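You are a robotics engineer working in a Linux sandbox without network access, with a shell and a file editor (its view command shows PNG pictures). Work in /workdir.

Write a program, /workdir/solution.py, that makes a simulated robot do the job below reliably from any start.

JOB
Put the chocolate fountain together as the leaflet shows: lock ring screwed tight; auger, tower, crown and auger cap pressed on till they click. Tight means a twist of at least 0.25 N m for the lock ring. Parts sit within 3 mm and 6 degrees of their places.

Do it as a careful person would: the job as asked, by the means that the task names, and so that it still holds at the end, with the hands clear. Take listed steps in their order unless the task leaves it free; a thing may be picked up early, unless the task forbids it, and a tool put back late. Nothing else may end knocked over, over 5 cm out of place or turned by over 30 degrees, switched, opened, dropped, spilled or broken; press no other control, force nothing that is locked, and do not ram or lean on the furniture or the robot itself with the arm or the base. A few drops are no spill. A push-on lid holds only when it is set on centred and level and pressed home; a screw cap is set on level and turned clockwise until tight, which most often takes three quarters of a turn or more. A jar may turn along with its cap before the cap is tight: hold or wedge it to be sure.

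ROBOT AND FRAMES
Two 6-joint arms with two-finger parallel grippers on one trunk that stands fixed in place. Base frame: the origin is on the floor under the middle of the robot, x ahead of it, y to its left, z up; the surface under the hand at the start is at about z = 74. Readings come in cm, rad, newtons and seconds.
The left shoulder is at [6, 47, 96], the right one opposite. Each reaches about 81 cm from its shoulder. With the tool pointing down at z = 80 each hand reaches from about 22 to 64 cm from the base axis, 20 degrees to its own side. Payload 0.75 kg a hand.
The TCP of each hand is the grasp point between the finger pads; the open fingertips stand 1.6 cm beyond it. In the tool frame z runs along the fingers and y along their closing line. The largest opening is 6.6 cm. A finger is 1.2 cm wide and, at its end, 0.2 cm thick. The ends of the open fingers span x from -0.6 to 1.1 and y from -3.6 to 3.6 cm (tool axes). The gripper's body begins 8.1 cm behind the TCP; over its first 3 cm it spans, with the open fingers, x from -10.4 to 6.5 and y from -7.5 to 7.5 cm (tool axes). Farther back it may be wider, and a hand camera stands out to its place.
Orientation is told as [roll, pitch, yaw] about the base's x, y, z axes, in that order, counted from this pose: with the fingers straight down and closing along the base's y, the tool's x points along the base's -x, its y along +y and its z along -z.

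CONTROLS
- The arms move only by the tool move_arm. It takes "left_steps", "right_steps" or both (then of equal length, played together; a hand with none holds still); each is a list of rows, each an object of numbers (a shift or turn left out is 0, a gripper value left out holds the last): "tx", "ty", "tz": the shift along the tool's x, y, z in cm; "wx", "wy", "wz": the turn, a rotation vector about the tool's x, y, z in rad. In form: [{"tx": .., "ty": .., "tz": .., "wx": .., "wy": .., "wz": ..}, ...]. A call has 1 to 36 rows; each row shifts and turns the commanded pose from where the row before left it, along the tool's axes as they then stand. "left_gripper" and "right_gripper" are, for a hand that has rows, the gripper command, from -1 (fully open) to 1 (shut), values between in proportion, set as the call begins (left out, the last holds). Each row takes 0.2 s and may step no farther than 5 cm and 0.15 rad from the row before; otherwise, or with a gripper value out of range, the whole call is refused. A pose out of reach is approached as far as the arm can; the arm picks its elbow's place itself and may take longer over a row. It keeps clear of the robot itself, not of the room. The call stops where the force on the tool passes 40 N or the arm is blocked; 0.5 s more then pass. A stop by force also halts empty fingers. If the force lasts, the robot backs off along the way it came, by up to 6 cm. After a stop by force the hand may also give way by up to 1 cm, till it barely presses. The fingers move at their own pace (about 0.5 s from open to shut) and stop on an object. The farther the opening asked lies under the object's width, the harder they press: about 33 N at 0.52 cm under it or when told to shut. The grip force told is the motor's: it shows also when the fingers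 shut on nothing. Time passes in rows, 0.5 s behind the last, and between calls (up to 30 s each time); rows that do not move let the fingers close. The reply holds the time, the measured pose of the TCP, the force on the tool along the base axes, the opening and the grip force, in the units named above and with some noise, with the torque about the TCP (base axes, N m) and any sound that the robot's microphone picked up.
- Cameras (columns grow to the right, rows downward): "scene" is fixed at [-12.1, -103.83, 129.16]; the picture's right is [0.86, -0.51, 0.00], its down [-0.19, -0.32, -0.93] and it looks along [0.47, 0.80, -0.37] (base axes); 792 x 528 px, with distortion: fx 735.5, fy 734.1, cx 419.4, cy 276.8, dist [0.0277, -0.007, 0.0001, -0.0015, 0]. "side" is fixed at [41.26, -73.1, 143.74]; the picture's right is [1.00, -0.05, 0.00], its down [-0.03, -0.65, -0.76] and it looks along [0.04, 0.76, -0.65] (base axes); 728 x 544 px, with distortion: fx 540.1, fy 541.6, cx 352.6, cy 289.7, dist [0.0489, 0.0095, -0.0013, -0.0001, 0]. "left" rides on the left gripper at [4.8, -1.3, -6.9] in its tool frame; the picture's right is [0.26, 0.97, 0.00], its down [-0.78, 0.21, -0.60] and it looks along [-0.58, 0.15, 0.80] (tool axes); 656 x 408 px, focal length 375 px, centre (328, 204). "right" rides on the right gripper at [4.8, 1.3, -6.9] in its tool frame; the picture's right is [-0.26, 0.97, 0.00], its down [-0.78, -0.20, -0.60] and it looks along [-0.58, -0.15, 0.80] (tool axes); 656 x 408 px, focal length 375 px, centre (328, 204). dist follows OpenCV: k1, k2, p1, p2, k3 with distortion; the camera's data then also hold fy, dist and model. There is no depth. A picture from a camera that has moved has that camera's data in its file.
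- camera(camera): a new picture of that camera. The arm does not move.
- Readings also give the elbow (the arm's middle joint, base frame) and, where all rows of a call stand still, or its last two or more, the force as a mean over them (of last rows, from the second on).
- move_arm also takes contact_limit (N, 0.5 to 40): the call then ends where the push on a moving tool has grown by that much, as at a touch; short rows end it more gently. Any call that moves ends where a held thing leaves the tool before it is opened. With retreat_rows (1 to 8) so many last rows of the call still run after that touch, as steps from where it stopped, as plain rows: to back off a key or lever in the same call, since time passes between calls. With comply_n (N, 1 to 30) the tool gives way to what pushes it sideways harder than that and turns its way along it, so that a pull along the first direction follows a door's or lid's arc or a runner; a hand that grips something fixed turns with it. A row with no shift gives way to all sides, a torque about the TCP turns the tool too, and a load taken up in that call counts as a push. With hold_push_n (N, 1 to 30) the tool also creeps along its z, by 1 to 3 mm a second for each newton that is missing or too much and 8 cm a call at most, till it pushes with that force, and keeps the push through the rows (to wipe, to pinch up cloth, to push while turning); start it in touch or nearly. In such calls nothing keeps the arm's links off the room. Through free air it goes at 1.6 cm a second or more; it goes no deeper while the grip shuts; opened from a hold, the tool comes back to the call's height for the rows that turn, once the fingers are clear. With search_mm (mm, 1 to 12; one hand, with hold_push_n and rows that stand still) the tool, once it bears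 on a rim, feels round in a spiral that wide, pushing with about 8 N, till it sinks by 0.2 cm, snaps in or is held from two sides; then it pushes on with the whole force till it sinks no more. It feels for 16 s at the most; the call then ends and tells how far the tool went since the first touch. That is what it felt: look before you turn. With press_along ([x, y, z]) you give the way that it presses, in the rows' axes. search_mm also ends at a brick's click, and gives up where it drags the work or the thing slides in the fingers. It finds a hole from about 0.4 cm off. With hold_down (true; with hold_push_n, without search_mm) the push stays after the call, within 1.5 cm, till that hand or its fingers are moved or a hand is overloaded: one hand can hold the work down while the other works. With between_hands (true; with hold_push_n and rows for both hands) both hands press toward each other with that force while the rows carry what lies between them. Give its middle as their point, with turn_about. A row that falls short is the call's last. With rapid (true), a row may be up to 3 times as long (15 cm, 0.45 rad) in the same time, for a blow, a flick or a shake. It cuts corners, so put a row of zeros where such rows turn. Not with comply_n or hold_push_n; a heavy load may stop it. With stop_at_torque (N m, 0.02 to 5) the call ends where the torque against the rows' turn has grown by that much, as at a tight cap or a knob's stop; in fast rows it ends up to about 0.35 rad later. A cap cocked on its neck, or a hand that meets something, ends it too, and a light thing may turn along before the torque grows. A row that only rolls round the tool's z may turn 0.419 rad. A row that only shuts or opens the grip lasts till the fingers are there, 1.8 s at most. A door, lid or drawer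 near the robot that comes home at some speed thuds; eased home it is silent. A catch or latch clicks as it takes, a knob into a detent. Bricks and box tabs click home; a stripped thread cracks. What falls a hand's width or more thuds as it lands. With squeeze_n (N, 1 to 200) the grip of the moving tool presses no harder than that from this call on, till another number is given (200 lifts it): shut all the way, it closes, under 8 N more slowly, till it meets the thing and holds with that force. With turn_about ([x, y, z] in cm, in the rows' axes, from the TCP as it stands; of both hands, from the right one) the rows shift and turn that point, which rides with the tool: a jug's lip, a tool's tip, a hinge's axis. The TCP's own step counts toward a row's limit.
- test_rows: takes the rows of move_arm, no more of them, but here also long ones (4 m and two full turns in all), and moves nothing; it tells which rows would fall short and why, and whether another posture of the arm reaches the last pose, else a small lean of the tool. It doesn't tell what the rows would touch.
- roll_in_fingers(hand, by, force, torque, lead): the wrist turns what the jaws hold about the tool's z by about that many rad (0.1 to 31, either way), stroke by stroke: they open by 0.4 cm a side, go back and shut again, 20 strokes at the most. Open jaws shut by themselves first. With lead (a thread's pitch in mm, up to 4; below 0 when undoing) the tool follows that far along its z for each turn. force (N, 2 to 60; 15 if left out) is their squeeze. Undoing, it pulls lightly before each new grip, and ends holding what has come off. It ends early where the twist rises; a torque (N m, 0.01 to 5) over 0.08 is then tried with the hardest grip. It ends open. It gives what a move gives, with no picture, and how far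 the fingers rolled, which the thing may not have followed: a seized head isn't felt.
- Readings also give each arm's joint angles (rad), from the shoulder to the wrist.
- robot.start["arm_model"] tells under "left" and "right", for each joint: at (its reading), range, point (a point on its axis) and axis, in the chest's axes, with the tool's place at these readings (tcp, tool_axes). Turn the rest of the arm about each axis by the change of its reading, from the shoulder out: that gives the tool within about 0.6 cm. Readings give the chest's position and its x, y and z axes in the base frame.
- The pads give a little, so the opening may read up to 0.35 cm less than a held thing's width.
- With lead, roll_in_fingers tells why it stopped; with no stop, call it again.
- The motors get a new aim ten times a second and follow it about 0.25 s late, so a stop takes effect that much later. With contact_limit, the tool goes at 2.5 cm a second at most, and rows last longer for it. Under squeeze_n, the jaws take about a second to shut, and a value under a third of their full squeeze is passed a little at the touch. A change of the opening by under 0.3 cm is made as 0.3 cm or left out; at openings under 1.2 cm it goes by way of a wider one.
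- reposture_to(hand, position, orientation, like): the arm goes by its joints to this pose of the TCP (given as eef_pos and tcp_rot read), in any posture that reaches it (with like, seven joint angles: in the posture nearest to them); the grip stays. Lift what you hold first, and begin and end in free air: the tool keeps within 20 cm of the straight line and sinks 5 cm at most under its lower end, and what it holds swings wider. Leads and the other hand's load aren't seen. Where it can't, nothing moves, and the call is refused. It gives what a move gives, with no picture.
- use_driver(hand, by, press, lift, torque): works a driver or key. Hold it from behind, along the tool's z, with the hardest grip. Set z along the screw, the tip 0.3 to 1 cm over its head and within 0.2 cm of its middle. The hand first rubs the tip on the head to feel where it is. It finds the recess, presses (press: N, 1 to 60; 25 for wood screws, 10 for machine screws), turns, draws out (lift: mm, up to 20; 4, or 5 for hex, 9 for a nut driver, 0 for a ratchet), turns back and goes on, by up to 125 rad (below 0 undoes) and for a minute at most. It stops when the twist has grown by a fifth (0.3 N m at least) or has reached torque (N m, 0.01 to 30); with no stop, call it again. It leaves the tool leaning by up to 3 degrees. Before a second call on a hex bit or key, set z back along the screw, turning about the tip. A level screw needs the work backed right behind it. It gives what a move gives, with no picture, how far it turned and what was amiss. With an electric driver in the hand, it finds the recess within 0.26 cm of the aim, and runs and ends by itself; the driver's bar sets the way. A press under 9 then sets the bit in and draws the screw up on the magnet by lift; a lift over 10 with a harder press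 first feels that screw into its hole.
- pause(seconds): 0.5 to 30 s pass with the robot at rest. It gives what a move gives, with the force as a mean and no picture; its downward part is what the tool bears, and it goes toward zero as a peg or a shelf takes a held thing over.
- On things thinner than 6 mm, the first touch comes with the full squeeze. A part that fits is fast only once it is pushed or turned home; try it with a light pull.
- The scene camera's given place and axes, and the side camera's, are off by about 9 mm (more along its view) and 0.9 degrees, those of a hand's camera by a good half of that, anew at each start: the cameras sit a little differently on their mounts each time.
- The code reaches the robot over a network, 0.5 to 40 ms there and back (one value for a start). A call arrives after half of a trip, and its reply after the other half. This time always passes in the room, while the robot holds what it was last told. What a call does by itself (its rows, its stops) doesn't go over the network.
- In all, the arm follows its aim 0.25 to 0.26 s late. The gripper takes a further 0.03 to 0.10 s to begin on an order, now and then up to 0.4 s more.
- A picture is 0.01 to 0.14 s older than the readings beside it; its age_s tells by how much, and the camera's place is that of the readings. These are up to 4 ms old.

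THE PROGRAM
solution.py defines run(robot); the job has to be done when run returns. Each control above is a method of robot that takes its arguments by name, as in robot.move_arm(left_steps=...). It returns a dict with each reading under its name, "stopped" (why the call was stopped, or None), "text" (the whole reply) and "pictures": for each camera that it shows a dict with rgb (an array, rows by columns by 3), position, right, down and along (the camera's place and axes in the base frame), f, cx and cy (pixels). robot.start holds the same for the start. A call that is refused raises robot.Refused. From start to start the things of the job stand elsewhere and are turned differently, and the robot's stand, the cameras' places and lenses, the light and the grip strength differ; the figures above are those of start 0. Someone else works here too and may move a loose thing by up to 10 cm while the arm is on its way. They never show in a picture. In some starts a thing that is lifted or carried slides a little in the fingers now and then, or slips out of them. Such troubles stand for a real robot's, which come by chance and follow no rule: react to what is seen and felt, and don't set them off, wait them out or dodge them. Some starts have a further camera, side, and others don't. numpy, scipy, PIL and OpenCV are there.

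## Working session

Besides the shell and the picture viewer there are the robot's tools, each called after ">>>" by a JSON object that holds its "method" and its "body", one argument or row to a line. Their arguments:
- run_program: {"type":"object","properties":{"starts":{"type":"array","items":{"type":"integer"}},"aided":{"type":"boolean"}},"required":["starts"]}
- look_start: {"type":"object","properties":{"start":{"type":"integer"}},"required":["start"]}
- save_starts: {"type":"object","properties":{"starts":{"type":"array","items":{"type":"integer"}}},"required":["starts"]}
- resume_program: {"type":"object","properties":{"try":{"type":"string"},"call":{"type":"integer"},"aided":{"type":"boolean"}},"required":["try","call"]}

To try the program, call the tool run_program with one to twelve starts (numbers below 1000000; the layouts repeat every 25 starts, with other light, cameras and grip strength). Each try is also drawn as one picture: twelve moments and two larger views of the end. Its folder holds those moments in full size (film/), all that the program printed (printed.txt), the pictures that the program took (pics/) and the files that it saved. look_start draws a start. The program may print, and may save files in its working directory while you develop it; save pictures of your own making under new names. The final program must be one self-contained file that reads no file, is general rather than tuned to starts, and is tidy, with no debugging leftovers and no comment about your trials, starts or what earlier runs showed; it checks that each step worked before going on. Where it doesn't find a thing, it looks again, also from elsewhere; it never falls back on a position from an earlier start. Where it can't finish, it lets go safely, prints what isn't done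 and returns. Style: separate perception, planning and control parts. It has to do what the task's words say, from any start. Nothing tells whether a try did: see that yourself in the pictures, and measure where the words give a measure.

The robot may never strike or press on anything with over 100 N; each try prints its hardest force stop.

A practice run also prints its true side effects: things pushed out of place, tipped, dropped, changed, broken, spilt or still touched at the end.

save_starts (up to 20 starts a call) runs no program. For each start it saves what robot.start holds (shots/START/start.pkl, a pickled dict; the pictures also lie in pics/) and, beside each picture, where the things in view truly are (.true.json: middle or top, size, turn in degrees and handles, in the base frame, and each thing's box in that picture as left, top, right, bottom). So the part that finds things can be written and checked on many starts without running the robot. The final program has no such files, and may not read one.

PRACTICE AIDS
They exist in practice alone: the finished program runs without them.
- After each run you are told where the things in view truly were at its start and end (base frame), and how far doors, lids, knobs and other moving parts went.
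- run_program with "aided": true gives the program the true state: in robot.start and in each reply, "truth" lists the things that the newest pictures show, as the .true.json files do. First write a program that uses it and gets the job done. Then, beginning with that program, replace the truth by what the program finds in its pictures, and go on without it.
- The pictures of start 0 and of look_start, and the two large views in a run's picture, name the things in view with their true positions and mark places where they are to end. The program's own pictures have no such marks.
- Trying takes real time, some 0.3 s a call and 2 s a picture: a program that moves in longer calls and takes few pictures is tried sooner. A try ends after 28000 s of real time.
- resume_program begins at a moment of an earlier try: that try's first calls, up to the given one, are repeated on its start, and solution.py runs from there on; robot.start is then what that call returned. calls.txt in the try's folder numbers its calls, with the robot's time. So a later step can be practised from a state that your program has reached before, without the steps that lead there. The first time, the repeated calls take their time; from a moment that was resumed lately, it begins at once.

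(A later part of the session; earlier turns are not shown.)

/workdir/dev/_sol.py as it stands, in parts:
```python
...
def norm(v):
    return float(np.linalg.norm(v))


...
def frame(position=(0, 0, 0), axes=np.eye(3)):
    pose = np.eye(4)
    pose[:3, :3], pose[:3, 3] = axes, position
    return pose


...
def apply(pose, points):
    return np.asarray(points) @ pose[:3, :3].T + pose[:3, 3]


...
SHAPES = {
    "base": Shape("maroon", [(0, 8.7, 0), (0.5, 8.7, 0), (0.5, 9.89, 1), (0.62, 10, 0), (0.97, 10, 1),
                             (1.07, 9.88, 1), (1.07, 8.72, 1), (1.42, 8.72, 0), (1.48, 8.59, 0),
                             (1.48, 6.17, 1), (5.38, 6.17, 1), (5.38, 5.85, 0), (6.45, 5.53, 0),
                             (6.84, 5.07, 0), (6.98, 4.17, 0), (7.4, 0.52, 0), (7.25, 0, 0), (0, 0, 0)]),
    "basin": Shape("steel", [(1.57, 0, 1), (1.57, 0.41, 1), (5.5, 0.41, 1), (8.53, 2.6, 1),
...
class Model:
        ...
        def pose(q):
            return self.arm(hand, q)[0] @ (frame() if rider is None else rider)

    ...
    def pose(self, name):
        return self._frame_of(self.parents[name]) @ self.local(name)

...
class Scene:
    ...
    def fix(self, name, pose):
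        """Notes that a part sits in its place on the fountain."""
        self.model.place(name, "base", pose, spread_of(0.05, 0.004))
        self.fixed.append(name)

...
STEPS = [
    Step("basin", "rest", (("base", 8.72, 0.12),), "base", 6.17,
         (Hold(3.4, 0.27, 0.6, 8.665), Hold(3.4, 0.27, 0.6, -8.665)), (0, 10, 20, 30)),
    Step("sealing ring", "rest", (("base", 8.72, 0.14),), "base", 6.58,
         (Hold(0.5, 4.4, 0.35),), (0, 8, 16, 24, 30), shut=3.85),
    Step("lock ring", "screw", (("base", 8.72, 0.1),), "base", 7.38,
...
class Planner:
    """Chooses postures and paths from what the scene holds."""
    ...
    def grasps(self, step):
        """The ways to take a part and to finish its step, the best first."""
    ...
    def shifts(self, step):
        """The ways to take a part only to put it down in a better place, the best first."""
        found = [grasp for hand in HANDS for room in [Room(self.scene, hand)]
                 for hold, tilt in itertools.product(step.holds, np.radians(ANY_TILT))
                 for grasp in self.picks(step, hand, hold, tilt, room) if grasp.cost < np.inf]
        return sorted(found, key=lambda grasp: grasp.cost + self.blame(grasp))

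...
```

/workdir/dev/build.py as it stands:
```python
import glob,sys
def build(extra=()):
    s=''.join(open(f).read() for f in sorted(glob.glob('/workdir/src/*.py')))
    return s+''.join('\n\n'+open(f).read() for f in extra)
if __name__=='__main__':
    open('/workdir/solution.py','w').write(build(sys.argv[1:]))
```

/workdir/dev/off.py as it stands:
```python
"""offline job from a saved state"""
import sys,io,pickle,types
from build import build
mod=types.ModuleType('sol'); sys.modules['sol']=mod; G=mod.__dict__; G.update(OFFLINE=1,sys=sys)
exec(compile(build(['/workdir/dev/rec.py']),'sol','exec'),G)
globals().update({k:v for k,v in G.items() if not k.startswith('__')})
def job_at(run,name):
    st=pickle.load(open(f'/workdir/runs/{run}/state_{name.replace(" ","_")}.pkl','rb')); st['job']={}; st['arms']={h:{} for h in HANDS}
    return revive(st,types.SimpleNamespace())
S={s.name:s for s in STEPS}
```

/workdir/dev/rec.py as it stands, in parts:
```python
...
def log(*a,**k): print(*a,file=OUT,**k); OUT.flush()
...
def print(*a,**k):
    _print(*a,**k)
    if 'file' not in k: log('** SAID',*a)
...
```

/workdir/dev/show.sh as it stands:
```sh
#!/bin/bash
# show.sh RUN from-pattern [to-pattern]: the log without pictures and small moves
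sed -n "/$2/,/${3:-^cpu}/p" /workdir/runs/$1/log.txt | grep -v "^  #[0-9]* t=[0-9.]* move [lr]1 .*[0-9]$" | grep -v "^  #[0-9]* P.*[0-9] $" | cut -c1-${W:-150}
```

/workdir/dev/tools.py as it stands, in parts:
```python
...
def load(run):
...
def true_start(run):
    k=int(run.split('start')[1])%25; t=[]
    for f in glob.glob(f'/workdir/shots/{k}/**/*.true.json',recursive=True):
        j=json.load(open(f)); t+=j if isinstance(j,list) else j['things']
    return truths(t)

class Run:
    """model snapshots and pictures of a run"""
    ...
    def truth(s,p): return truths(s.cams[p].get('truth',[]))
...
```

```bash
cd /workdir/dev; python - <<'E'
from tools import *
R=Run('026_start13')
for p in (0,58,59,60,61,62,63,64,65,66,103,104,105):
    T=R.truth(p) if p<len(R.cams) else {}
    print(p,{n:T[n][:3,3].round(1).tolist() for n in ('lock ring','auger') if n in T})
print(true_start('026_start13')['lock ring'][:3,3],true_start('026_start13')['auger'][:3,3])
E
./show.sh 026_start13 "== mount auger$" "== bring auger" | head -40; ./show.sh 026_start14 "== mount tower" "== bring tower" | head -40
```

```text
0 {'lock ring': [70.9, 33.4, 74.0], 'auger': [54.3, 34.8, 74.5]}
58 {'lock ring': [70.9, 33.4, 74.0], 'auger': [54.3, 34.8, 74.5]}
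59 {'lock ring': [70.9, 33.4, 74.0], 'auger': [54.3, 34.8, 74.5]}
60 {'lock ring': [70.9, 33.4, 74.0], 'auger': [54.3, 34.8, 74.5]}
61 {'lock ring': [70.9, 33.4, 74.0], 'auger': [54.3, 34.8, 74.5]}
62 {'lock ring': [73.3, 41.8, 74.0], 'auger': [54.3, 34.8, 74.5]}
63 {'lock ring': [73.3, 41.8, 74.0], 'auger': [54.3, 34.8, 74.5]}
64 {'lock ring': [73.3, 41.8, 74.0], 'auger': [54.3, 34.8, 74.5]}
65 {'lock ring': [73.3, 41.8, 74.0], 'auger': [54.3, 34.8, 74.5]}
66 {'lock ring': [73.3, 41.8, 74.0], 'auger': [54.3, 34.8, 74.5]}
103 {'lock ring': [41.7, 5.5, 81.4], 'auger': [54.3, 34.8, 74.5]}
104 {'lock ring': [41.7, 5.5, 81.4], 'auger': [54.3, 34.8, 74.5]}
105 {'lock ring': [41.7, 5.5, 81.4], 'auger': [54.3, 34.8, 74.5]}
[70.9 33.4 74. ] [54.3 34.8 74.5]
== mount auger
== take auger
  #255 t=328.6 repo r0 (27.97 -39.82 105.36) F(6 2 1) T0.06 w 6.6 0.0
  #257 t=334.1 repo l0 (32.38 12.16 140.78) F(5 -6 1) T-0.06 w 2.81 0.1
  #258 t=335.9 repo l0 (47.15 36.74 91.43) F(2 -2 3) T0.04 w 2.81 0.0
  #259 P103 l auger:0.59/59 NOT ['auger']
** SAID auger: the auger is not where it was
== recover auger
  #260 t=337.8 move l6 (41.34 38.36 91.50) F(3 -1 1) T-0.04 w 2.81 0.0
== mount auger
== find auger
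  #262 t=340.1 repo l0 (39.90 38.66 103.92) F(3 -1 -5) T0.00 w 6.6 0.0
  #263 t=344.4 repo l0 (42.34 37.24 108.48) F(-7 1 -4) T-0.07 w 6.6 0.1
auger spotted 0.55:0.83/99   #265 t=346.0 repo l0 (45.58 36.74 100.37) F(1 -1 3) T-0.06 w 6.6 0.0
== take auger
  #268 t=352.1 repo l0 (55.00 33.47 143.18) F(8 -2 3) T0.00 w 2.81 0.0
  #269 t=354.1 repo l0 (47.57 36.45 92.87) F(2 -1 3) T-0.04 w 2.81 0.1
  #271 t=355.4 move l3 (50.68 35.65 91.81) F(-5 2 2) T0.04 w 2.81 0.0
  #273 t=356.8 move l3 (52.87 34.95 91.21) F(-4 3 2) T-0.04 w 2.81 0.1
    settled True (-0.01 0.11 -0.07) (0.0 -0.1) q (14 19 134 -1 -50 3)
    took left tilt 75 cost 1.0
== bring auger
== mount tower
== take tower
  #296 t=358.3 repo l0 (27.85 40.48 105.88) F(5 -1 2) T-0.11 w 2.74 0.0
  #298 t=361.1 repo r0 (29.03 4.22 113.68) F(1 0 -3) T0.07 w 6.22 0.2
  #299 t=362.9 repo r0 (33.24 -39.65 81.78) F(3 2 -4) T-0.03 w 6.22 0.0
  #300 P124 r small tier:0.97/88 tower:0.55/359 crown:0.69/154 NOT ['tower']
** SAID tower: the tower is not where it was
== recover tower
  #302 t=365.5 move l5 (29.02 39.77 111.63) F(-4 2 -5) T0.04 w 6.14 0.2
  #303 t=367.2 move r6 (30.01 -39.91 86.84) F(4 2 -1) T-0.01 w 6.22 0.1
== mount tower
== find tower
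  #304 t=368.4 repo l0 (27.86 40.39 105.94) F(5 -2 2) T0.01 w 6.14 0.1
  #306 t=372.2 repo r0 (35.09 -38.84 103.89) F(-6 -2 -2) T0.05 w 6.59 0.2
tower spotted 0.64:0.84/160   #308 t=374.4 repo r0 (27.37 -40.86 93.48) F(4 1 -0) T0.05 w 6.59 0.1
== take tower
  #311 t=380.3 repo r0 (34.04 -40.39 81.52) F(2 0 3) T0.02 w 6.22 0.0
  #313 t=381.6 move r3 (35.94 -40.03 78.79) F(-4 1 4) T0.01 w 6.22 0.1
  #315 t=383.0 move r3 (37.32 -39.48 76.70) F(-3 -2 4) T0.05 w 6.22 0.1
    settled True (-0.03 -0.05 -0.09) (-0.3 0.4) q (12 19 151 -4 -25 4)
    took right tilt -60 cost 1.2
== bring tower
```

```bash
cd /workdir/dev; cp -r ../src ../src_v4; cat > t_str.py <<'E'
from off import *
import copy,glob,os,time
def out(*a): sys.stdout.write(' '.join(map(str,a))+'\n'); sys.stdout.flush()
def foresee(pl,step):
    scene=copy.deepcopy(pl.scene)
    for e in STEPS[:STEPS.index(step)]:
        if e.name not in scene.fixed: scene.fix(e.name,scene.model.pose(e.host)@frame(Z*e.seat))
    return Planner(scene)
for run in sys.argv[1:]:
    job=job_at(run,'basin'); m=job.model; b=m.pose('base')[:2,3]
    out(run,'base',b.round(1))
    for st in STEPS[1:]:
        if st.name not in m.parents: out('  missing',st.name); continue
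        p=apply(m.pose(st.name),SHAPES[st.name].middle)[:2]
        if norm(p-b)>32: continue
        t=time.time(); now=job.planner.shifts(st); f=foresee(job.planner,st); lat=f.shifts(st); t1=time.time()-t; g=f.grasps(st)
        c=lambda l: '%.1f %s%.0f'%(l[0].cost,l[0].hand[0],np.degrees(l[0].tilt)) if l else 'NONE'
        out('  ',st.name,p.round(0),'d%.0f'%norm(p-b),'now',c(now),'later',c(lat),'grasp',c(g),'t%.0f'%t1)
E
(python t_str.py 026_start12 026_start13 026_start14 026_start6 > /tmp/a.txt 2>&1 &) ; python t_str.py 026_start7 026_start8 026_start9 026_start10 > /tmp/b.txt 2>&1; sleep 20; cat /tmp/a.txt /tmp/b.txt
```

```text
026_start12 base [43.60 13.80]
** FIXED basin (-7.28 19.88 -6.18 -0.05 -0.03 -0.00)  t None
   sealing ring [57.00 25.00] d18 now 0.0 l15 later 0.2 l0 grasp 0.2 l0 t1
** FIXED basin (-7.28 19.88 -6.18 -0.05 -0.03 -0.00)  t None
** FIXED sealing ring (13.66 11.05 -6.58 -0.09 -0.04 -0.00)  t None
   lock ring [59.00  7.00] d17 now 1.0 l30 later NONE grasp NONE t1
** FIXED basin (-7.28 19.88 -6.18 -0.05 -0.03 -0.00)  t None
** FIXED sealing ring (13.66 11.05 -6.58 -0.09 -0.04 -0.00)  t None
** FIXED lock ring (15.43 -6.78 -7.40 -0.08 -0.04 -0.00)  t None
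   auger [64.00 33.00] d28 now 0.0 l30 later 0.0 l30 grasp 0.0 l75 t1
** FIXED basin (-7.28 19.88 -6.18 -0.05 -0.03 -0.00)  t None
** FIXED sealing ring (13.66 11.05 -6.58 -0.09 -0.04 -0.00)  t None
** FIXED lock ring (15.43 -6.78 -7.40 -0.08 -0.04 -0.00)  t None
** FIXED auger (20.68 18.79 -8.09 0.05 0.04 0.02)  t None
** FIXED tower (27.40 -41.98 -5.86 -128.49 10.55 114.56)  t None
   large tier [34.00 -8.00] d24 now 0.0 r0 later 0.0 r0 grasp 0.7 r60 t3
** FIXED basin (-7.28 19.88 -6.18 -0.05 -0.03 -0.00)  t None
** FIXED sealing ring (13.66 11.05 -6.58 -0.09 -0.04 -0.00)  t None
** FIXED lock ring (15.43 -6.78 -7.40 -0.08 -0.04 -0.00)  t None
** FIXED auger (20.68 18.79 -8.09 0.05 0.04 0.02)  t None
** FIXED tower (27.40 -41.98 -5.86 -128.49 10.55 114.56)  t None
** FIXED large tier (-9.29 -22.11 -10.75 -0.08 -0.04 -0.00)  t None
   medium tier [ 55.00 -11.00] d27 now 0.0 r15 later 0.0 r15 grasp 0.5 r55 t1
** FIXED basin (-7.28 19.88 -6.18 -0.05 -0.03 -0.00)  t None
** FIXED sealing ring (13.66 11.05 -6.58 -0.09 -0.04 -0.00)  t None
** FIXED lock ring (15.43 -6.78 -7.40 -0.08 -0.04 -0.00)  t None
** FIXED auger (20.68 18.79 -8.09 0.05 0.04 0.02)  t None
** FIXED tower (27.40 -41.98 -5.86 -128.49 10.55 114.56)  t None
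** FIXED large tier (-9.29 -22.11 -10.75 -0.08 -0.04 -0.00)  t None
** FIXED medium tier (11.08 -25.10 -14.65 -0.08 -0.05 -0.00)  t None
** FIXED small tier (-11.00 -47.41 -18.34 -0.09 -0.03 -0.00)  t None
** FIXED crown (-1.24 -41.79 -21.35 -0.09 -0.05 -0.00)  t None
   auger cap [51.00 27.00] d15 now 0.0 l0 later 0.2 l30 grasp 0.1 l20 t2
026_start13 base [42.00  5.90]
** FIXED basin (-5.69 26.94 -6.18 -0.02 -0.07 -0.00)  t None
** FIXED sealing ring (20.41 39.37 -6.58 -0.09 -0.11 -0.00)  t None
** FIXED lock ring (28.55 27.94 -7.38 -0.10 -0.08 -0.00)  t None
   auger [54.00 35.00] d32 now 0.0 l0 later 0.0 l0 grasp 0.0 l15 t2
** FIXED basin (-5.69 26.94 -6.18 -0.02 -0.07 -0.00)  t None
** FIXED sealing ring (20.41 39.37 -6.58 -0.09 -0.11 -0.00)  t None
** FIXED lock ring (28.55 27.94 -7.38 -0.10 -0.08 -0.00)  t None
** FIXED auger (11.94 29.25 -8.09 -0.12 0.08 -0.29)  t None
** FIXED tower (14.93 -37.08 -6.08 -105.17 44.03 97.30)  t None
   large tier [ 34.00 -15.00] d22 now 0.0 r0 later 0.0 r0 grasp 0.6 r55 t2
** FIXED basin (-5.69 26.94 -6.18 -0.02 -0.07 -0.00)  t None
** FIXED sealing ring (20.41 39.37 -6.58 -0.09 -0.11 -0.00)  t None
** FIXED lock ring (28.55 27.94 -7.38 -0.10 -0.08 -0.00)  t None
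** FIXED auger (11.94 29.25 -8.09 -0.12 0.08 -0.29)  t None
** FIXED tower (14.93 -37.08 -6.08 -105.17 44.03 97.30)  t None
** FIXED large tier (-7.57 -20.55 -10.75 -0.11 -0.06 -0.00)  t None
   medium tier [ 50.00 -14.00] d21 now 0.0 r0 later 0.0 r0 grasp 0.1 r50 t1
026_start14 base [41.30  5.70]
** FIXED basin (-4.48 25.66 -6.16 -0.00 -0.03 0.00)  t None
** FIXED sealing ring (-9.90 43.51 -6.58 -0.01 -0.02 0.00)  t None
   lock ring [54.00 23.00] d21 now 0.0 l15 later 0.0 l15 grasp 0.0 l8 t2
** FIXED basin (-4.48 25.66 -6.16 -0.00 -0.03 0.00)  t None
** FIXED sealing ring (-9.90 43.51 -6.58 -0.01 -0.02 0.00)  t None
** FIXED lock ring (12.36 16.93 -7.38 -0.04 -0.05 0.00)  t None
** FIXED auger (19.26 31.23 -8.09 -0.22 0.12 -0.00)  t None
** FIXED tower (1.30 -42.86 -6.25 118.93 14.45 -114.27)  t None
   large tier [ 36.00 -13.00] d19 now 0.0 r0 later 0.0 r0 grasp 0.5 r55 t2
** FIXED basin (-4.48 25.66 -6.16 -0.00 -0.03 0.00)  t None
** FIXED sealing ring (-9.90 43.51 -6.58 -0.01 -0.02 0.00)  t None
** FIXED lock ring (12.36 16.93 -7.38 -0.04 -0.05 0.00)  t None
** FIXED auger (19.26 31.23 -8.09 -0.22 0.12 -0.00)  t None
** FIXED tower (1.30 -42.86 -6.25 118.93 14.45 -114.27)  t None
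** FIXED large tier (-5.55 -18.26 -10.75 -0.01 -0.04 0.00)  t None
   medium tier [ 53.00 -15.00] d24 now 0.0 r15 later 0.0 r15 grasp 0.1 r50 t1
026_start6 base [46.60  7.00]
** FIXED basin (-10.03 24.93 -6.17 -0.03 -0.03 -0.00)  t None
** FIXED sealing ring (24.96 28.18 -6.58 -0.04 -0.02 -0.00)  t None
   lock ring [52.00 24.00] d18 now 0.0 l0 later 0.0 l38 grasp 0.0 l16 t2
** FIXED basin (-10.03 24.93 -6.17 -0.03 -0.03 -0.00)  t None
** FIXED sealing ring (24.96 28.18 -6.58 -0.04 -0.02 -0.00)  t None
** FIXED lock ring (5.64 16.82 -7.39 -0.05 -0.05 -0.00)  t None
** FIXED auger (6.02 38.64 -8.09 -0.09 0.07 -0.01)  t None
** FIXED tower (-4.01 -43.23 -6.03 -22.70 93.14 20.77)  t None
   large tier [ 30.00 -19.00] d31 now 0.0 r0 later 0.0 r0 grasp 0.7 r55 t2
** FIXED basin (-10.03 24.93 -6.17 -0.03 -0.03 -0.00)  t None
** FIXED sealing ring (24.96 28.18 -6.58 -0.04 -0.02 -0.00)  t None
** FIXED lock ring (5.64 16.82 -7.39 -0.05 -0.05 -0.00)  t None
** FIXED auger (6.02 38.64 -8.09 -0.09 0.07 -0.01)  t None
** FIXED tower (-4.01 -43.23 -6.03 -22.70 93.14 20.77)  t None
** FIXED large tier (-16.35 -26.27 -10.75 -0.02 -0.04 -0.00)  t None
   medium tier [ 58.00 -13.00] d23 now 0.0 r30 later 0.0 r30 grasp 0.1 r50 t1
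** FIXED basin (-10.03 24.93 -6.17 -0.03 -0.03 -0.00)  t None
** FIXED sealing ring (24.96 28.18 -6.58 -0.04 -0.02 -0.00)  t None
** FIXED lock ring (5.64 16.82 -7.39 -0.05 -0.05 -0.00)  t None
** FIXED auger (6.02 38.64 -8.09 -0.09 0.07 -0.01)  t None
** FIXED tower (-4.01 -43.23 -6.03 -22.70 93.14 20.77)  t None
** FIXED large tier (-16.35 -26.27 -10.75 -0.02 -0.04 -0.00)  t None
** FIXED medium tier (11.04 -19.75 -14.65 -0.03 -0.04 -0.00)  t None
** FIXED small tier (-15.27 -42.54 -18.33 -0.05 -0.01 -0.00)  t None
** FIXED crown (15.71 -33.22 -21.35 -0.04 -0.04 -0.00)  t None
   auger cap [61.00 35.00] d32 now 0.0 l15 later 0.0 l15 grasp 0.0 l20 t1
026_start7 base [42.40  5.00]
** FIXED basin (-4.03 20.76 -6.18 -0.04 -0.02 -0.00)  t None
   sealing ring [57.00  9.00] d15 now 0.1 l30 later 1.2 l44 grasp 6.2 l30 t1
** FIXED basin (-4.03 20.76 -6.18 -0.04 -0.02 -0.00)  t None
** FIXED sealing ring (14.60 3.95 -6.59 -0.02 -0.02 -0.00)  t None
** FIXED lock ring (-6.47 35.85 -7.38 -0.01 -0.02 -0.00)  t None
** FIXED auger (5.13 39.50 -8.11 -0.11 0.37 -0.03)  t None
** FIXED tower (-9.76 -44.93 -6.08 -4.92 94.76 4.67)  t None
   large tier [ 36.00 -18.00] d23 now 0.0 r0 later 0.0 r0 grasp 0.5 r55 t2
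** FIXED basin (-4.03 20.76 -6.18 -0.04 -0.02 -0.00)  t None
** FIXED sealing ring (14.60 3.95 -6.59 -0.02 -0.02 -0.00)  t None
** FIXED lock ring (-6.47 35.85 -7.38 -0.01 -0.02 -0.00)  t None
** FIXED auger (5.13 39.50 -8.11 -0.11 0.37 -0.03)  t None
** FIXED tower (-9.76 -44.93 -6.08 -4.92 94.76 4.67)  t None
** FIXED large tier (-6.17 -22.51 -10.76 -0.01 -0.04 -0.00)  t None
   medium tier [ 54.00 -16.00] d24 now 0.0 r15 later 0.0 r15 grasp 0.1 r50 t1
** FIXED basin (-4.03 20.76 -6.18 -0.04 -0.02 -0.00)  t None
** FIXED sealing ring (14.60 3.95 -6.59 -0.02 -0.02 -0.00)  t None
** FIXED lock ring (-6.47 35.85 -7.38 -0.01 -0.02 -0.00)  t None
** FIXED auger (5.13 39.50 -8.11 -0.11 0.37 -0.03)  t None
** FIXED tower (-9.76 -44.93 -6.08 -4.92 94.76 4.67)  t None
** FIXED large tier (-6.17 -22.51 -10.76 -0.01 -0.04 -0.00)  t None
** FIXED medium tier (11.84 -20.73 -14.65 -0.01 -0.03 -0.00)  t None
** FIXED small tier (26.18 -30.98 -18.35 -0.03 -0.02 -0.00)  t None
   crown [57.00 -1.00] d15 now 0.3 r38 later 1.6 r50 grasp 1.6 r50 t1
026_start8 base [52.50  6.00]
** FIXED basin (-16.84 37.48 -6.16 -0.04 -0.05 0.00)  t None
   sealing ring [33.00  0.00] d21 now 0.0 l0 later 0.0 l0 grasp 0.0 l16 t3
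** FIXED basin (-16.84 37.48 -6.16 -0.04 -0.05 0.00)  t None
** FIXED sealing ring (-19.85 -5.57 -6.57 -0.04 -0.03 0.00)  t None
   lock ring [38.00 10.00] d15 now 0.0 r30 later 0.0 l15 grasp 0.0 l24 t2
** FIXED basin (-16.84 37.48 -6.16 -0.04 -0.05 0.00)  t None
** FIXED sealing ring (-19.85 -5.57 -6.57 -0.04 -0.03 0.00)  t None
** FIXED lock ring (-14.55 3.77 -7.38 -0.05 -0.04 0.00)  t None
** FIXED auger (-1.57 34.45 -8.08 -0.11 0.43 0.35)  t None
** FIXED tower (8.28 -33.61 -5.95 38.81 89.30 -35.04)  t None
   large tier [ 37.00 -14.00] d25 now 0.0 r0 later 0.0 r0 grasp 0.4 l55 t2
** FIXED basin (-16.84 37.48 -6.16 -0.04 -0.05 0.00)  t None
** FIXED sealing ring (-19.85 -5.57 -6.57 -0.04 -0.03 0.00)  t None
** FIXED lock ring (-14.55 3.77 -7.38 -0.05 -0.04 0.00)  t None
** FIXED auger (-1.57 34.45 -8.08 -0.11 0.43 0.35)  t None
** FIXED tower (8.28 -33.61 -5.95 38.81 89.30 -35.04)  t None
** FIXED large tier (-15.72 -19.78 -10.74 -0.03 -0.06 0.00)  t None
   medium tier [ 54.00 -14.00] d20 now 0.0 r15 later 0.0 r15 grasp 0.3 r55 t1
** FIXED basin (-16.84 37.48 -6.16 -0.04 -0.05 0.00)  t None
** FIXED sealing ring (-19.85 -5.57 -6.57 -0.04 -0.03 0.00)  t None
** FIXED lock ring (-14.55 3.77 -7.38 -0.05 -0.04 0.00)  t None
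** FIXED auger (-1.57 34.45 -8.08 -0.11 0.43 0.35)  t None
** FIXED tower (8.28 -33.61 -5.95 38.81 89.30 -35.04)  t None
** FIXED large tier (-15.72 -19.78 -10.74 -0.03 -0.06 0.00)  t None
** FIXED medium tier (1.86 -19.93 -14.64 -0.05 -0.05 0.00)  t None
** FIXED small tier (-19.80 -36.83 -18.32 -0.04 -0.03 0.00)  t None
** FIXED crown (-3.27 -33.19 -21.34 -0.05 -0.04 0.00)  t None
   auger cap [56.00 26.00] d20 now 0.0 l0 later 0.0 l0 grasp 0.0 l40 t2
026_start9 base [37.30  6.70]
** FIXED basin (-0.32 21.41 -6.17 -0.04 -0.03 -0.00)  t None
   sealing ring [54.00 18.00] d20 now 0.0 l0 later 0.0 l0 grasp 0.0 l0 t1
** FIXED basin (-0.32 21.41 -6.17 -0.04 -0.03 -0.00)  t None
** FIXED sealing ring (16.18 11.73 -6.58 -0.06 -0.04 -0.00)  t None
** FIXED lock ring (32.15 23.92 -7.39 -0.05 -0.05 -0.00)  t None
** FIXED auger (24.50 34.22 -8.09 -0.16 0.16 0.01)  t None
** FIXED tower (14.57 -44.26 -6.03 -12.22 94.68 10.97)  t None
   large tier [ 35.00 -16.00] d23 now 0.0 r0 later 0.0 r0 grasp 0.4 r55 t2
** FIXED basin (-0.32 21.41 -6.17 -0.04 -0.03 -0.00)  t None
** FIXED sealing ring (16.18 11.73 -6.58 -0.06 -0.04 -0.00)  t None
** FIXED lock ring (32.15 23.92 -7.39 -0.05 -0.05 -0.00)  t None
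** FIXED auger (24.50 34.22 -8.09 -0.16 0.16 0.01)  t None
** FIXED tower (14.57 -44.26 -6.03 -12.22 94.68 10.97)  t None
** FIXED large tier (-2.15 -22.70 -10.75 -0.03 -0.05 -0.00)  t None
   medium tier [55.00  0.00] d19 now 0.0 r44 later 0.1 r44 grasp 0.3 r50 t1
026_start10 base [35.20  7.70]
** FIXED basin (1.20 24.23 -6.16 -0.01 -0.04 -0.00)  t None
   sealing ring [51.00 14.00] d17 now 0.0 l0 later 0.1 l15 grasp 0.1 l16 t1
** FIXED basin (1.20 24.23 -6.16 -0.01 -0.04 -0.00)  t None
** FIXED sealing ring (15.80 6.51 -6.58 -0.04 -0.03 -0.00)  t None
   lock ring [53.00  3.00] d19 now 0.0 l30 later 0.7 l38 grasp 1.6 l30 t1
** FIXED basin (1.20 24.23 -6.16 -0.01 -0.04 -0.00)  t None
** FIXED sealing ring (15.80 6.51 -6.58 -0.04 -0.03 -0.00)  t None
** FIXED lock ring (18.17 -4.24 -7.40 -0.04 -0.04 -0.00)  t None
** FIXED auger (20.11 31.77 -8.09 -0.14 0.14 -0.03)  t None
** FIXED tower (18.31 -48.67 -5.95 -63.66 78.50 57.94)  t None
   large tier [ 35.00 -13.00] d21 now 0.0 r0 later 0.0 r0 grasp 0.4 r55 t3
** FIXED basin (1.20 24.23 -6.16 -0.01 -0.04 -0.00)  t None
** FIXED sealing ring (15.80 6.51 -6.58 -0.04 -0.03 -0.00)  t None
** FIXED lock ring (18.17 -4.24 -7.40 -0.04 -0.04 -0.00)  t None
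** FIXED auger (20.11 31.77 -8.09 -0.14 0.14 -0.03)  t None
** FIXED tower (18.31 -48.67 -5.95 -63.66 78.50 57.94)  t None
** FIXED large tier (-0.19 -21.13 -10.75 -0.02 -0.05 -0.00)  t None
   medium tier [ 57.00 -11.00] d28 now 0.0 r30 later 0.0 r30 grasp 0.1 r50 t1
  missing crown
** FIXED basin (1.20 24.23 -6.16 -0.01 -0.04 -0.00)  t None
** FIXED sealing ring (15.80 6.51 -6.58 -0.04 -0.03 -0.00)  t None
** FIXED lock ring (18.17 -4.24 -7.40 -0.04 -0.04 -0.00)  t None
** FIXED auger (20.11 31.77 -8.09 -0.14 0.14 -0.03)  t None
** FIXED tower (18.31 -48.67 -5.95 -63.66 78.50 57.94)  t None
** FIXED large tier (-0.19 -21.13 -10.75 -0.02 -0.05 -0.00)  t None
** FIXED medium tier (21.39 -18.33 -14.64 -0.03 -0.02 -0.00)  t None
** FIXED small tier (1.00 -42.90 -18.33 -0.03 -0.01 -0.00)  t None
Traceback (most recent call last):
  File "/workdir/dev/t_str.py", line 16, in <module>
    t=time.time(); now=job.planner.shifts(st); f=foresee(job.planner,st); lat=f.shifts(st); t1=time.time()-t; g=f.grasps(st)
                                                 ~~~~~~~^^^^^^^^^^^^^^^^
  File "/workdir/dev/t_str.py", line 7, in foresee
    if e.name not in scene.fixed: scene.fix(e.name,scene.model.pose(e.host)@frame(Z*e.seat))
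                                  ~~~~~~~~~^^^^^^^^^^^^^^^^^^^^^^^^^^^^^^^^^^^^^^^^^^^^^^^^^
  File "sol", line 2250, in g
  File "sol", line 2263, in <lambda>
  File "sol", line 664, in pose
KeyError: 'crown'
```

```bash
cd /workdir/dev; cat > basemove.py <<'E'
import sys,pickle,numpy as np
for run in sys.argv[1:]:
    L=pickle.load(open(f'/workdir/runs/{run}/log.pkl','rb')); rows=[]
    for n,k,r in L:
        if isinstance(r,dict) and 'truth' in r:
            b=[t for t in r['truth'] if t['name']=='fountain base']
            if b: rows.append((*b[0]['centre'][:2],b[0]['yaw']))
    if not rows: continue
    a=np.array(rows); print(run,a[0],'moved',(a[-1]-a[0]).round(1))
E
python basemove.py 024_start{1,5,6,7,8} 025_start{6,7,8,9,10,11} 026_start{6,7,8,9,10,13,14}; W=170 ./show.sh 026_start8 "== screw" "FIXED lock" | grep -v "settled True\|repo" | head -120
```

```text
024_start1 [ 34.7   3.9 -29. ] moved [ 0.  -0.2  2. ]
024_start5 [ 38.4  12.5 105. ] moved [ 0.5 -0.4 -5. ]
024_start6 [  47.    7. -136.] moved [ 0.2 -0.2 -1. ]
024_start7 [ 42.2   5.5 175. ] moved [-0.1  0.1  0. ]
024_start8 [ 52.5   6.1 165. ] moved [ -1.2   0.  -32. ]
025_start6 [  47.    7. -136.] moved [-0.2  0.  -1. ]
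025_start7 [ 42.2   5.5 175. ] moved [-0.1 -0.1 -1. ]
025_start8 [ 52.5   6.1 165. ] moved [-0.5  0.2 -3. ]
025_start9 [ 37.4   6.7 160. ] moved [0. 0. 0.]
025_start10 [ 35.3   7.7 136. ] moved [-0.3  0.5  3. ]
025_start11 [53.   0.8  2. ] moved [-0.5  0.3 -2. ]
026_start6 [  47.    7. -136.] moved [-0.3  0.  -1. ]
026_start7 [ 42.2   5.5 175. ] moved [ 0.  0. -1.]
026_start8 [ 52.5   6.1 165. ] moved [ -1.9  -0.8 -18. ]
026_start9 [ 37.4   6.7 160. ] moved [0. 0. 1.]
026_start10 [ 35.3   7.7 136. ] moved [-0.6  0.1 -4. ]
026_start13 [42.1  5.7 57. ] moved [-0.4 -0.2 -4. ]
026_start14 [  41.1    5.9 -172. ] moved [-0.1  0.5  4. ]
== screw lock ring
== watch right 0.0
    > lock ring mid(0.03 0.01 7.97) foot(0.03 0.01) lean(0.2 0.1) TRUE(0.0 0.0 8.0) tilt 0 yaw 33.0 baseyaw 165.0
  #173 t=162.9 move l2 (52.32 6.30 84.09) F(4 -4 12) T-0.06 w 4.84 32.3
  #174 t=165.9 move l10 (52.69 6.37 84.02) F(-8 5 8) T0.17 w 4.84 32.7
  #175 t=167.0 move l3 (52.68 6.37 84.02) F(8 -4 3) T-0.16 w 4.84 32.8
    > lock ring mid(0.03 0.01 7.94) foot(0.03 0.01) lean(-0.1 0.1) TRUE(0.0 0.0 8.0) tilt 0 yaw -36.0 baseyaw 165.0
  #179 t=173.0 move l20 (52.38 5.97 84.01) F(-9 12 1) T-0.11 w 6.25 0.0
  #181 t=175.5 move l2 (52.37 5.98 83.89) F(6 -3 16) T-0.03 w 4.88 32.4
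  #182 t=180.9 move l20 (52.52 6.23 83.74) F(-10 8 6) T0.18 w 4.91 33.4
  #183 t=182.0 move l3 (52.53 6.24 83.74) F(13 -6 2) T-0.14 w 4.91 32.8
    > lock ring mid(0.03 0.02 7.85) foot(0.03 0.02) lean(0.0 0.0) TRUE(0.0 0.0 7.9) tilt 0 yaw -175.0 baseyaw 163.0
  #187 t=188.4 move l20 (52.24 6.03 83.99) F(-8 11 1) T-0.09 w 6.2 0.0
  #191 t=192.4 move l2 (52.21 5.93 83.99) F(0 3 14) T-0.06 w 4.88 32.9
  #192 t=197.6 move l19 (52.45 6.21 83.85) F(-8 8 5) T0.18 w 4.91 33.2
  #193 t=198.7 move l3 (52.46 6.20 83.85) F(8 -4 1) T-0.19 w 4.91 32.8
    > lock ring mid(0.01 0.00 7.78) foot(0.01 0.00) lean(-0.0 -0.1) TRUE(0.0 0.0 7.8) tilt 0 yaw 53.0 baseyaw 162.0
  #197 t=204.8 move l19 (52.13 5.82 83.79) F(-9 11 1) T-0.12 w 6.2 0.1
  #199 t=207.2 move l2 (52.17 5.87 83.80) F(-1 5 14) T-0.04 w 4.86 33.1
  #200 t=212.8 move l19 (52.22 6.04 83.65) F(-9 8 5) T0.14 w 4.91 32.6
  #201 t=213.9 move l3 (52.23 6.03 83.65) F(7 -2 1) T-0.04 w 4.91 33.2
    > lock ring mid(0.06 0.04 7.69) foot(0.06 0.04) lean(-0.1 0.1) TRUE(0.0 0.0 7.7) tilt 0 yaw -79.0 baseyaw 160.0
  #205 t=219.9 move l19 (51.92 5.57 83.85) F(-9 10 2) T-0.10 w 6.2 0.1
    settled False (0.06 -0.07 0.30) (-0.0 -0.3) q (51 62 35 -30 78 86)
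  #211 t=225.4 move l2 (51.80 5.67 83.39) F(3 2 13) T-0.15 w 4.86 32.9
  #212 t=230.7 move l20 (51.73 5.85 83.25) F(-12 10 7) T0.15 w 4.88 33.2
  #213 t=231.8 move l3 (51.73 5.86 83.25) F(8 -5 1) T-0.20 w 4.88 33.4
    > lock ring mid(0.02 0.00 7.64) foot(0.02 0.00) lean(-0.0 0.0) TRUE(0.0 0.0 7.7) tilt 0 yaw 142.0 baseyaw 154.0
  #217 t=238.2 move l20 (51.38 5.59 83.64) F(-9 12 1) T-0.11 w 6.18 0.1
  #219 t=240.6 move l2 (51.46 5.54 83.66) F(4 1 12) T-0.04 w 4.88 32.4
  #220 t=245.9 move l20 (51.35 5.62 83.54) F(-7 6 4) T0.14 w 4.91 32.9
  #221 t=247.1 move l3 (51.35 5.62 83.54) F(-6 4 -2) T0.02 w 4.91 33.2
    > lock ring mid(0.02 -0.02 7.57) foot(0.02 -0.02) lean(-0.1 -0.1) TRUE(0.0 0.0 7.6) tilt 0 yaw 2.0 baseyaw 151.0
  #225 t=253.7 move l20 (51.03 5.43 83.67) F(-9 11 0) T-0.09 w 6.2 0.0
  #227 t=256.1 move l2 (51.06 5.39 83.59) F(5 -1 14) T0.00 w 4.84 32.5
  #228 t=260.9 move l21 (50.96 5.53 83.48) F(-9 7 6) T0.12 w 4.84 33.2
  #229 t=262.0 move l3 (50.97 5.53 83.48) F(10 -6 1) T-0.04 w 4.84 32.3
    > lock ring mid(0.10 -0.12 7.51) foot(0.10 -0.12) lean(-0.3 0.2) TRUE(0.0 0.0 7.5) tilt 0 yaw -145.0 baseyaw 147.0
  #234 t=267.7 move l13 (50.61 5.64 83.63) F(-6 8 1) T-0.06 w 6.25 0.0
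  #237 t=271.1 move l4 (50.43 5.53 83.56) F(4 -3 15) T-0.13 w 4.88 33.0
  #244 t=276.6 move l3 (50.49 5.61 83.50) F(0 1 2) T0.09 w 4.88 32.5
    WRENCH 0.07455792818480228
  #245 t=277.6 move l2 (50.50 5.61 83.49) F(1 -1 16) T0.05 w 4.88 33.1
  #246 t=280.3 move l11 (50.96 5.70 83.40) F(-2 2 6) T0.24 w 4.88 32.6
  #247 t=281.4 move l3 (50.99 5.68 83.38) F(13 -7 2) T-0.16 w 4.88 32.9
    > lock ring mid(0.03 -0.04 7.44) foot(0.04 -0.04) lean(-0.3 0.0) TRUE(0.0 0.0 7.5) tilt 0 yaw 128.0 baseyaw 147.0
  #251 t=288.1 move l21 (50.55 5.35 83.44) F(-9 12 1) T-0.09 w 6.18 0.1
  #253 t=290.5 move l2 (50.62 5.24 83.41) F(8 -5 16) T-0.08 w 4.84 33.4
  #254 t=296.2 move l21 (50.58 5.13 83.23) F(9 -6 0) T-0.81 w 4.82 32.9 stopped in row 21 (left hand): the torque grew by the amount asked; the commanded pose is now the 
  #255 t=297.4 move l3 (50.57 5.12 83.24) F(12 -8 -7) T-0.53 w 4.82 33.4
    > lock ring mid(0.03 -0.06 7.38) foot(0.03 -0.06) lean(-0.0 -0.1) TRUE(0.0 0.0 7.4) tilt 0 yaw 3.0 baseyaw 145.0
  #260 t=302.4 move l12 (50.28 5.27 83.57) F(-5 8 1) T-0.05 w 6.23 0.0
  #263 t=305.9 move l4 (50.11 5.23 83.27) F(4 -2 14) T-0.36 w 4.88 33.3
  #268 t=309.9 move l3 (50.11 5.34 83.03) F(1 -4 1) T0.52 w 4.84 32.3
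    WRENCH 0.37907920596790606
  #269 t=310.9 move l2 (50.12 5.34 83.02) F(5 -4 14) T0.10 w 4.84 31.2
  #270 t=311.8 move l13 (50.15 5.49 83.00) F(-2 3 0) T-0.33 w 4.82 31.2 stopped in row 2 (left hand): the torque grew by the amount asked; the commanded pose is now the m
  #271 t=312.9 move l3 (50.13 5.51 83.01) F(-2 4 -6) T-0.29 w 4.82 31.0
    > lock ring mid(-0.06 -0.16 7.40) foot(-0.06 -0.17) lean(0.2 0.5) TRUE(0.0 0.0 7.4) tilt 0 yaw 5.0 baseyaw 148.0
  #276 t=316.7 move l6 (50.39 5.54 83.49) F(-6 9 1) T-0.09 w 6.23 0.0
  #279 t=320.3 move l4 (50.38 5.21 83.28) F(10 -7 16) T-0.09 w 4.86 33.1
  #284 t=324.3 move l3 (50.31 5.24 82.91) F(4 -4 1) T0.35 w 4.91 32.9
    WRENCH 0.5419061259405146
== let_go lock ring base
  #286 t=327.2 move l5 (47.60 5.54 88.01) F(7 -9 -2) T-0.11 w 6.6 0.1
    > lock ring mid(0.01 -0.05 7.37) foot(0.00 -0.06) lean(0.2 0.2) TRUE(0.0 0.0 7.4) tilt 0 yaw 4.0 baseyaw 147.0
** FIXED lock ring (0.03 -0.07 -0.01 -0.09 0.43 -0.00)  TRUE(0.0 0.0 7.4) tilt 0 yaw 4.0 baseyaw 147.0 t 327.2
```

```bash
cd /workdir/dev; ls ../runs/024_start8; for r in 024_start8 025_start8 025_start11 026_start8 026_start10 026_start13; do echo $r; sed -n '/== put_on lock\|== take lock/,/FIXED lock/p' ../runs/$r/log.txt | grep -E "took|settled" | sed -n '2,200p' | awk '/took/{t=$0; n=0; next} {l[n++]=$0} END{print t; print l[1]; print l[2]; print l[4]}'; done; cat ../src/1_base.py | sed -n '/^class Chain/,$p'; sed -n '/^class Model/,/def sight/p' ../src/2_perception.py
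```

```text
calls.txt
film
film.png
log.pkl
log.txt
moves.pkl
pics
printed.txt
solution.py
state_auger.pkl
state_basin.pkl
state_lock_ring.pkl
state_sealing_ring.pkl
state_tower.pkl
024_start8
    took left tilt 24 cost 3.5
    settled False (-0.29 0.22 -0.42) (1.0 0.7) q (50 58 40 -25 75 82)
    settled True (-0.08 0.05 0.03) (0.3 -0.3) q (51 61 38 -30 76 84)
    settled True (0.04 0.03 -0.04) (0.1 -0.4) q (51 60 40 -30 75 84)
025_start8
    took left tilt 24 cost 3.2
    settled True (-0.04 -0.11 -0.01) (0.2 0.4) q (49 59 39 -24 75 77)
    settled True (-0.07 -0.02 0.09) (-0.0 -0.1) q (49 61 36 -23 77 77)
    settled False (-0.16 0.01 -0.13) (0.1 -0.0) q (49 62 34 -23 78 78)
025_start11
    took left tilt 30 cost 4.8
    settled False (0.09 -0.07 0.28) (-0.1 0.3) q (51 61 38 -26 64 58)
    settled True (0.07 0.05 -0.02) (-0.1 0.0) q (51 61 36 -25 65 58)
    settled True (0.03 0.06 -0.00) (0.1 0.1) q (51 59 41 -24 61 55)
026_start8
    took left tilt 30 cost 3.1
    settled True (0.01 0.02 0.08) (0.0 -0.4) q (51 59 41 -30 73 82)
    settled True (0.01 0.05 0.03) (-0.1 -0.2) q (51 60 39 -30 75 83)
    settled True (-0.08 -0.06 0.03) (0.1 0.0) q (52 62 36 -30 79 87)
026_start10
    took left tilt 0 cost 1.2
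    settled True (-0.00 0.11 0.06) (-0.1 -0.1) q (54 36 81 -2 63 34)
    settled True (0.12 0.03 -0.03) (-0.2 -0.3) q (54 35 82 -2 63 34)
    settled True (0.12 0.13 -0.03) (-0.1 0.0) q (54 35 82 -2 62 34)
026_start13
    took left tilt 8 cost 2.2
    settled True (-0.02 0.05 0.06) (-0.0 0.2) q (51 41 71 -5 59 42)
    settled True (0.02 -0.01 0.07) (-0.2 -0.1) q (51 41 71 -5 60 42)
    settled True (0.05 0.13 0.14) (-0.0 -0.0) q (52 42 70 -5 60 45)
class Chain:
    """Kinematics of one arm."""

    UPPER_ARM, FOREARM, HAND = np.array([5.955, 0, 30.0]), 30.0, 19.97
    LOW = np.array([-3.054, -1.815, 0.22, -3.054, -1.83, -3.054])
    HIGH = np.array([3.054, 1.22, 3.1, 3.054, 2.19, 3.054])
    FLANGE = rotation(np.pi / 2 * Y)

    def __init__(self, hand, start):
        self.side = SIDE[hand]
        self.shoulder = np.add(start["chest position"], start["arm_model"][hand]["point"][1])

    def forward(self, q):
        """The tool's pose, and each joint's place and axis."""
        waist = rotation(-self.side * q[0] * Z)
        elbow = self.shoulder + waist @ rotation(q[1] * Y) @ self.UPPER_ARM
        forearm = waist @ rotation((q[1] + q[2] - np.pi / 2) * Y) @ rotation(-self.side * q[3] * X)
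        wrist = elbow + forearm[:, 0] * self.FOREARM
        hand = forearm @ rotation(q[4] * Y) @ rotation(-self.side * q[5] * X)
        places = np.array([self.shoulder, self.shoulder, elbow, elbow, wrist, wrist])
        axes = np.array([-self.side * Z, waist[:, 1], waist[:, 1], -self.side * forearm[:, 0],
                         forearm[:, 1], -self.side * hand[:, 0]])
        return frame(wrist + hand[:, 0] * self.HAND, hand @ self.FLANGE), places, axes

    def jacobian(self, q, point=None):
        pose, places, axes = self.forward(q)
        point = pose[:3, 3] if point is None else point
        return np.vstack([np.cross(axes, point - places).T, axes.T])

    def solutions(self, pose):
        """The joint angles that give a pose, for either way of bending the wrist."""
        wrist = pose[:3, 3] - pose[:3, 2] * self.HAND - self.shoulder
        upper, offset = norm(self.UPPER_ARM), np.arctan2(self.UPPER_ARM[0], self.UPPER_ARM[2])
        cos = (wrist @ wrist - upper ** 2 - self.FOREARM ** 2) / (2 * upper * self.FOREARM)
        if abs(cos) > 1:
            return []
        azimuth, bend = np.arctan2(wrist[1], wrist[0]), np.arccos(cos)
        lift = (np.pi / 2 - np.arctan2(wrist[2], norm(wrist[:2])) - offset
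                - np.arctan2(self.FOREARM * np.sin(bend), upper + self.FOREARM * cos))
        forearm = rotation(azimuth * Z) @ rotation((lift + bend + offset - np.pi / 2) * Y)
        m = forearm.T @ pose[:3, :3] @ self.FLANGE.T
        return [np.array([-self.side * azimuth, lift, bend + offset,
                          -self.side * np.arctan2(s * m[1, 0], -s * m[2, 0]),
                          s * np.arccos(np.clip(m[0, 0], -1, 1)),
                          -self.side * np.arctan2(s * m[0, 1], s * m[0, 2])]) for s in (1, -1)]

    def refined(self, q, pose):
        """Rounded joint readings, made to agree with the finer reading of the tool's pose."""
        scale = np.array([1, 1, 1, 20, 20, 20])
        for _ in range(2):
            jacobian = self.jacobian(q) * scale[:, None]
            error = difference(pose, self.forward(q)[0]) * scale
            q = q + np.linalg.solve(jacobian.T @ jacobian + np.eye(6), jacobian.T @ error)
        return q

    def azimuth(self, point):
        return np.arctan2(point[1] - self.shoulder[1], point[0] - self.shoulder[0])

class Model:
    """Kalman filter over the errors of both arms and the poses of the parts.

    An arm's errors are its joints' offsets, its foot's shift and tilt, an offset of the tool and
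    some play that changes as it moves. A part rides on the table (None), on a hand or on the base.
    """

    ARM = np.r_[[0.03] * 6, [0.35] * 3, [0.005] * 2, [0.1] * 3, [0.003] * 3, [0.04] * 3, [0.0015] * 3]

    def __init__(self, chains):
        self.chains = chains
        self.mounts = {hand: nominal_mount(hand) for hand in HANDS}
        self.slots = {hand: np.arange(23) + 23 * i for i, hand in enumerate(HANDS)}
        self.slots.update({name: np.arange(6) + 46 + 6 * i for i, name in enumerate(SHAPES)})
        self.state = np.zeros(46 + 6 * len(SHAPES))
        self.covariance = np.zeros((len(self.state),) * 2)
        self.parents, self.anchors, self.joints = {}, {}, {}
        for hand in HANDS:
            self.reset(hand, np.diag(self.ARM ** 2))

    def reset(self, name, covariance):
        slot = self.slots[name]
        self.covariance[slot], self.covariance[:, slot] = 0, 0
        self.loosen(name, covariance)

    def loosen(self, name, covariance):
        self.covariance[np.ix_(self.slots[name], self.slots[name])] += covariance

    def moved_to(self, joints):
        """Takes note of new joint readings; what was known of the play fades with the way gone."""
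        for hand, q in joints.items():
            kept = np.exp(-norm(q - self.joints.get(hand, q)) / 0.3)
            play = self.slots[hand][17:]
            self.state[play] *= kept
            self.covariance[play] *= kept
            self.covariance[:, play] *= kept
            self.loosen(hand, np.diag((1 - kept ** 2) * (self.ARM * np.r_[[0.01] * 17, [1] * 6]) ** 2))
        self.joints = dict(joints)

    def _errors(self, hand):
        e, shoulder = self.state[self.slots[hand]], self.chains[hand].shoulder
        foot = nudged(frame(shoulder), np.r_[e[6:11], 0]) @ frame(-shoulder)
        return e[:6], foot, nudged(frame(), e[11:17] + e[17:])

    def arm(self, hand, q):
        """The tool's true pose and the joints' places at joint readings q."""
        offsets, foot, tool = self._errors(hand)
        pose, places, _ = self.chains[hand].forward(q + offsets)
        return foot @ pose @ tool, apply(foot, places)

    def tool(self, hand):
        return self.arm(hand, self.joints[hand])[0]

    def camera(self, hand):
        return self.tool(hand) @ self.mounts[hand]

    def postures(self, hand, pose):
        """The joint readings within the limits at which the tool truly has a pose."""
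        offsets, foot, tool = self._errors(hand)
        found = [q - offsets for q in self.chains[hand].solutions(inverse(foot) @ pose @ inverse(tool))]
        return [q for q in found if (q > Chain.LOW + 0.03).all() and (q < Chain.HIGH - 0.03).all()]

    def miss(self, hand, q, rider, goal):
        """How far a frame that rides on the tool is from a goal, and how the joints move it, in the goal's axes."""
        pose, back = self.arm(hand, q)[0] @ rider, np.kron(np.eye(2), goal[:3, :3].T)
        slopes = self.chains[hand].jacobian(q + self.state[self.slots[hand][:6]], pose[:3, 3])
        return back @ difference(goal, pose), back @ slopes

    def levers(self, hand, point):
        """How the joints now move a point of the tool."""
        offsets, _, tool = self._errors(hand)
        chain, q = self.chains[hand], self.joints[hand] + offsets
        return chain.jacobian(q, apply(chain.forward(q)[0] @ tool, point))[:3]

    def reach(self, hand, q, rider, goal, roll=None):
        """Joint readings near q that put the rider, or else the tool itself, on the goal; None if there are none.

        With the wrist nearly straight, small turns would swing the forearm's roll wildly. So the tool's axes
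        give way a little, and a part, being round, gives way about its own axis.
        """
        weights = 1 / np.array([0.01] * 3 + ([0.04] * 3 if rider is None else [0.001, 0.001, 0.06]))
        roll, firmness = (q[3], 6) if roll is None else (roll, 2)
        for attempt in range(14):
            error, slopes = self.miss(hand, q, frame() if rider is None else rider, goal)
            if attempt > 5:
                roll, firmness = q[3], 100
            step = np.linalg.lstsq(np.vstack([slopes * weights[:, None], firmness * np.eye(6)[3]]),
                                   np.r_[error * weights, firmness * (roll - q[3])], rcond=None)[0]
            q = q + step * min(1.0, 0.4 / (norm(step) + 1e-9))
            if norm(step) < 0.004:
                within = (q > Chain.LOW + 0.03).all() and (q < Chain.HIGH - 0.03).all()
                return q if within and norm(error[:3]) < 0.4 and norm(error[3:5]) < 0.1 else None
        return None

    def line(self, hand, q, rider, goal, pace):
        """Joint readings that take the rider, or else the tool, straight to the goal in steps of a pace, or None."""
        def pose(q):
            return self.arm(hand, q)[0] @ (frame() if rider is None else rider)

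        start, path = pose(q), [q]
        change = difference(goal, start)
        count = int(max(norm(change[:3]), 20 * norm(change[3:])) / pace) + 1
        for k in range(1, count + 1):
            waypoint = upright_on(nudged(start, change * k / count), nudged(pose(path[-1]), change / count))
            path.append(self.reach(hand, path[-1], rider, waypoint))
            if path[-1] is None:
                return None
        return path[1:]

    def _frame_of(self, parent):
        return frame() if parent is None else self.tool(parent) if parent in HANDS else self.pose(parent)

    def local(self, name):
        return nudged(self.anchors[name], self.state[self.slots[name]])

    def pose(self, name):
        return self._frame_of(self.parents[name]) @ self.local(name)

    def place(self, name, parent, pose, covariance):
        self.parents[name], self.anchors[name] = parent, inverse(self._frame_of(parent)) @ pose
        self.state[self.slots[name]] = 0
        self.reset(name, covariance)

    def held(self, hand):
        return next((name for name, parent in self.parents.items() if parent == hand), None)

    def _twists(self, name):
        """How a hand or a part moves with the state, as twists about the base frame's origin."""
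        def about(origin, axes):
            return np.block([[axes, skew(origin) @ axes], [np.zeros((3, 3)), axes]])

        twists = np.zeros((6, len(self.state)))
        if name in HANDS:
            chain, tool = self.chains[name], self.tool(name)
            q = self.joints[name] + self.state[self.slots[name][:6]]
            at_tool = about(tool[:3, 3], tool[:3, :3])
            twists[:, self.slots[name]] = np.hstack([chain.jacobian(q, np.zeros(3)),
                                                     about(chain.shoulder, np.eye(3))[:, :5], at_tool, at_tool])
        elif name is not None:
            twists += self._twists(self.parents[name])
            twists[:, self.slots[name]] = about(self.pose(name)[:3, 3], self._frame_of(self.parents[name])[:3, :3])
        return twists

    def sight(self, hand, name):
```

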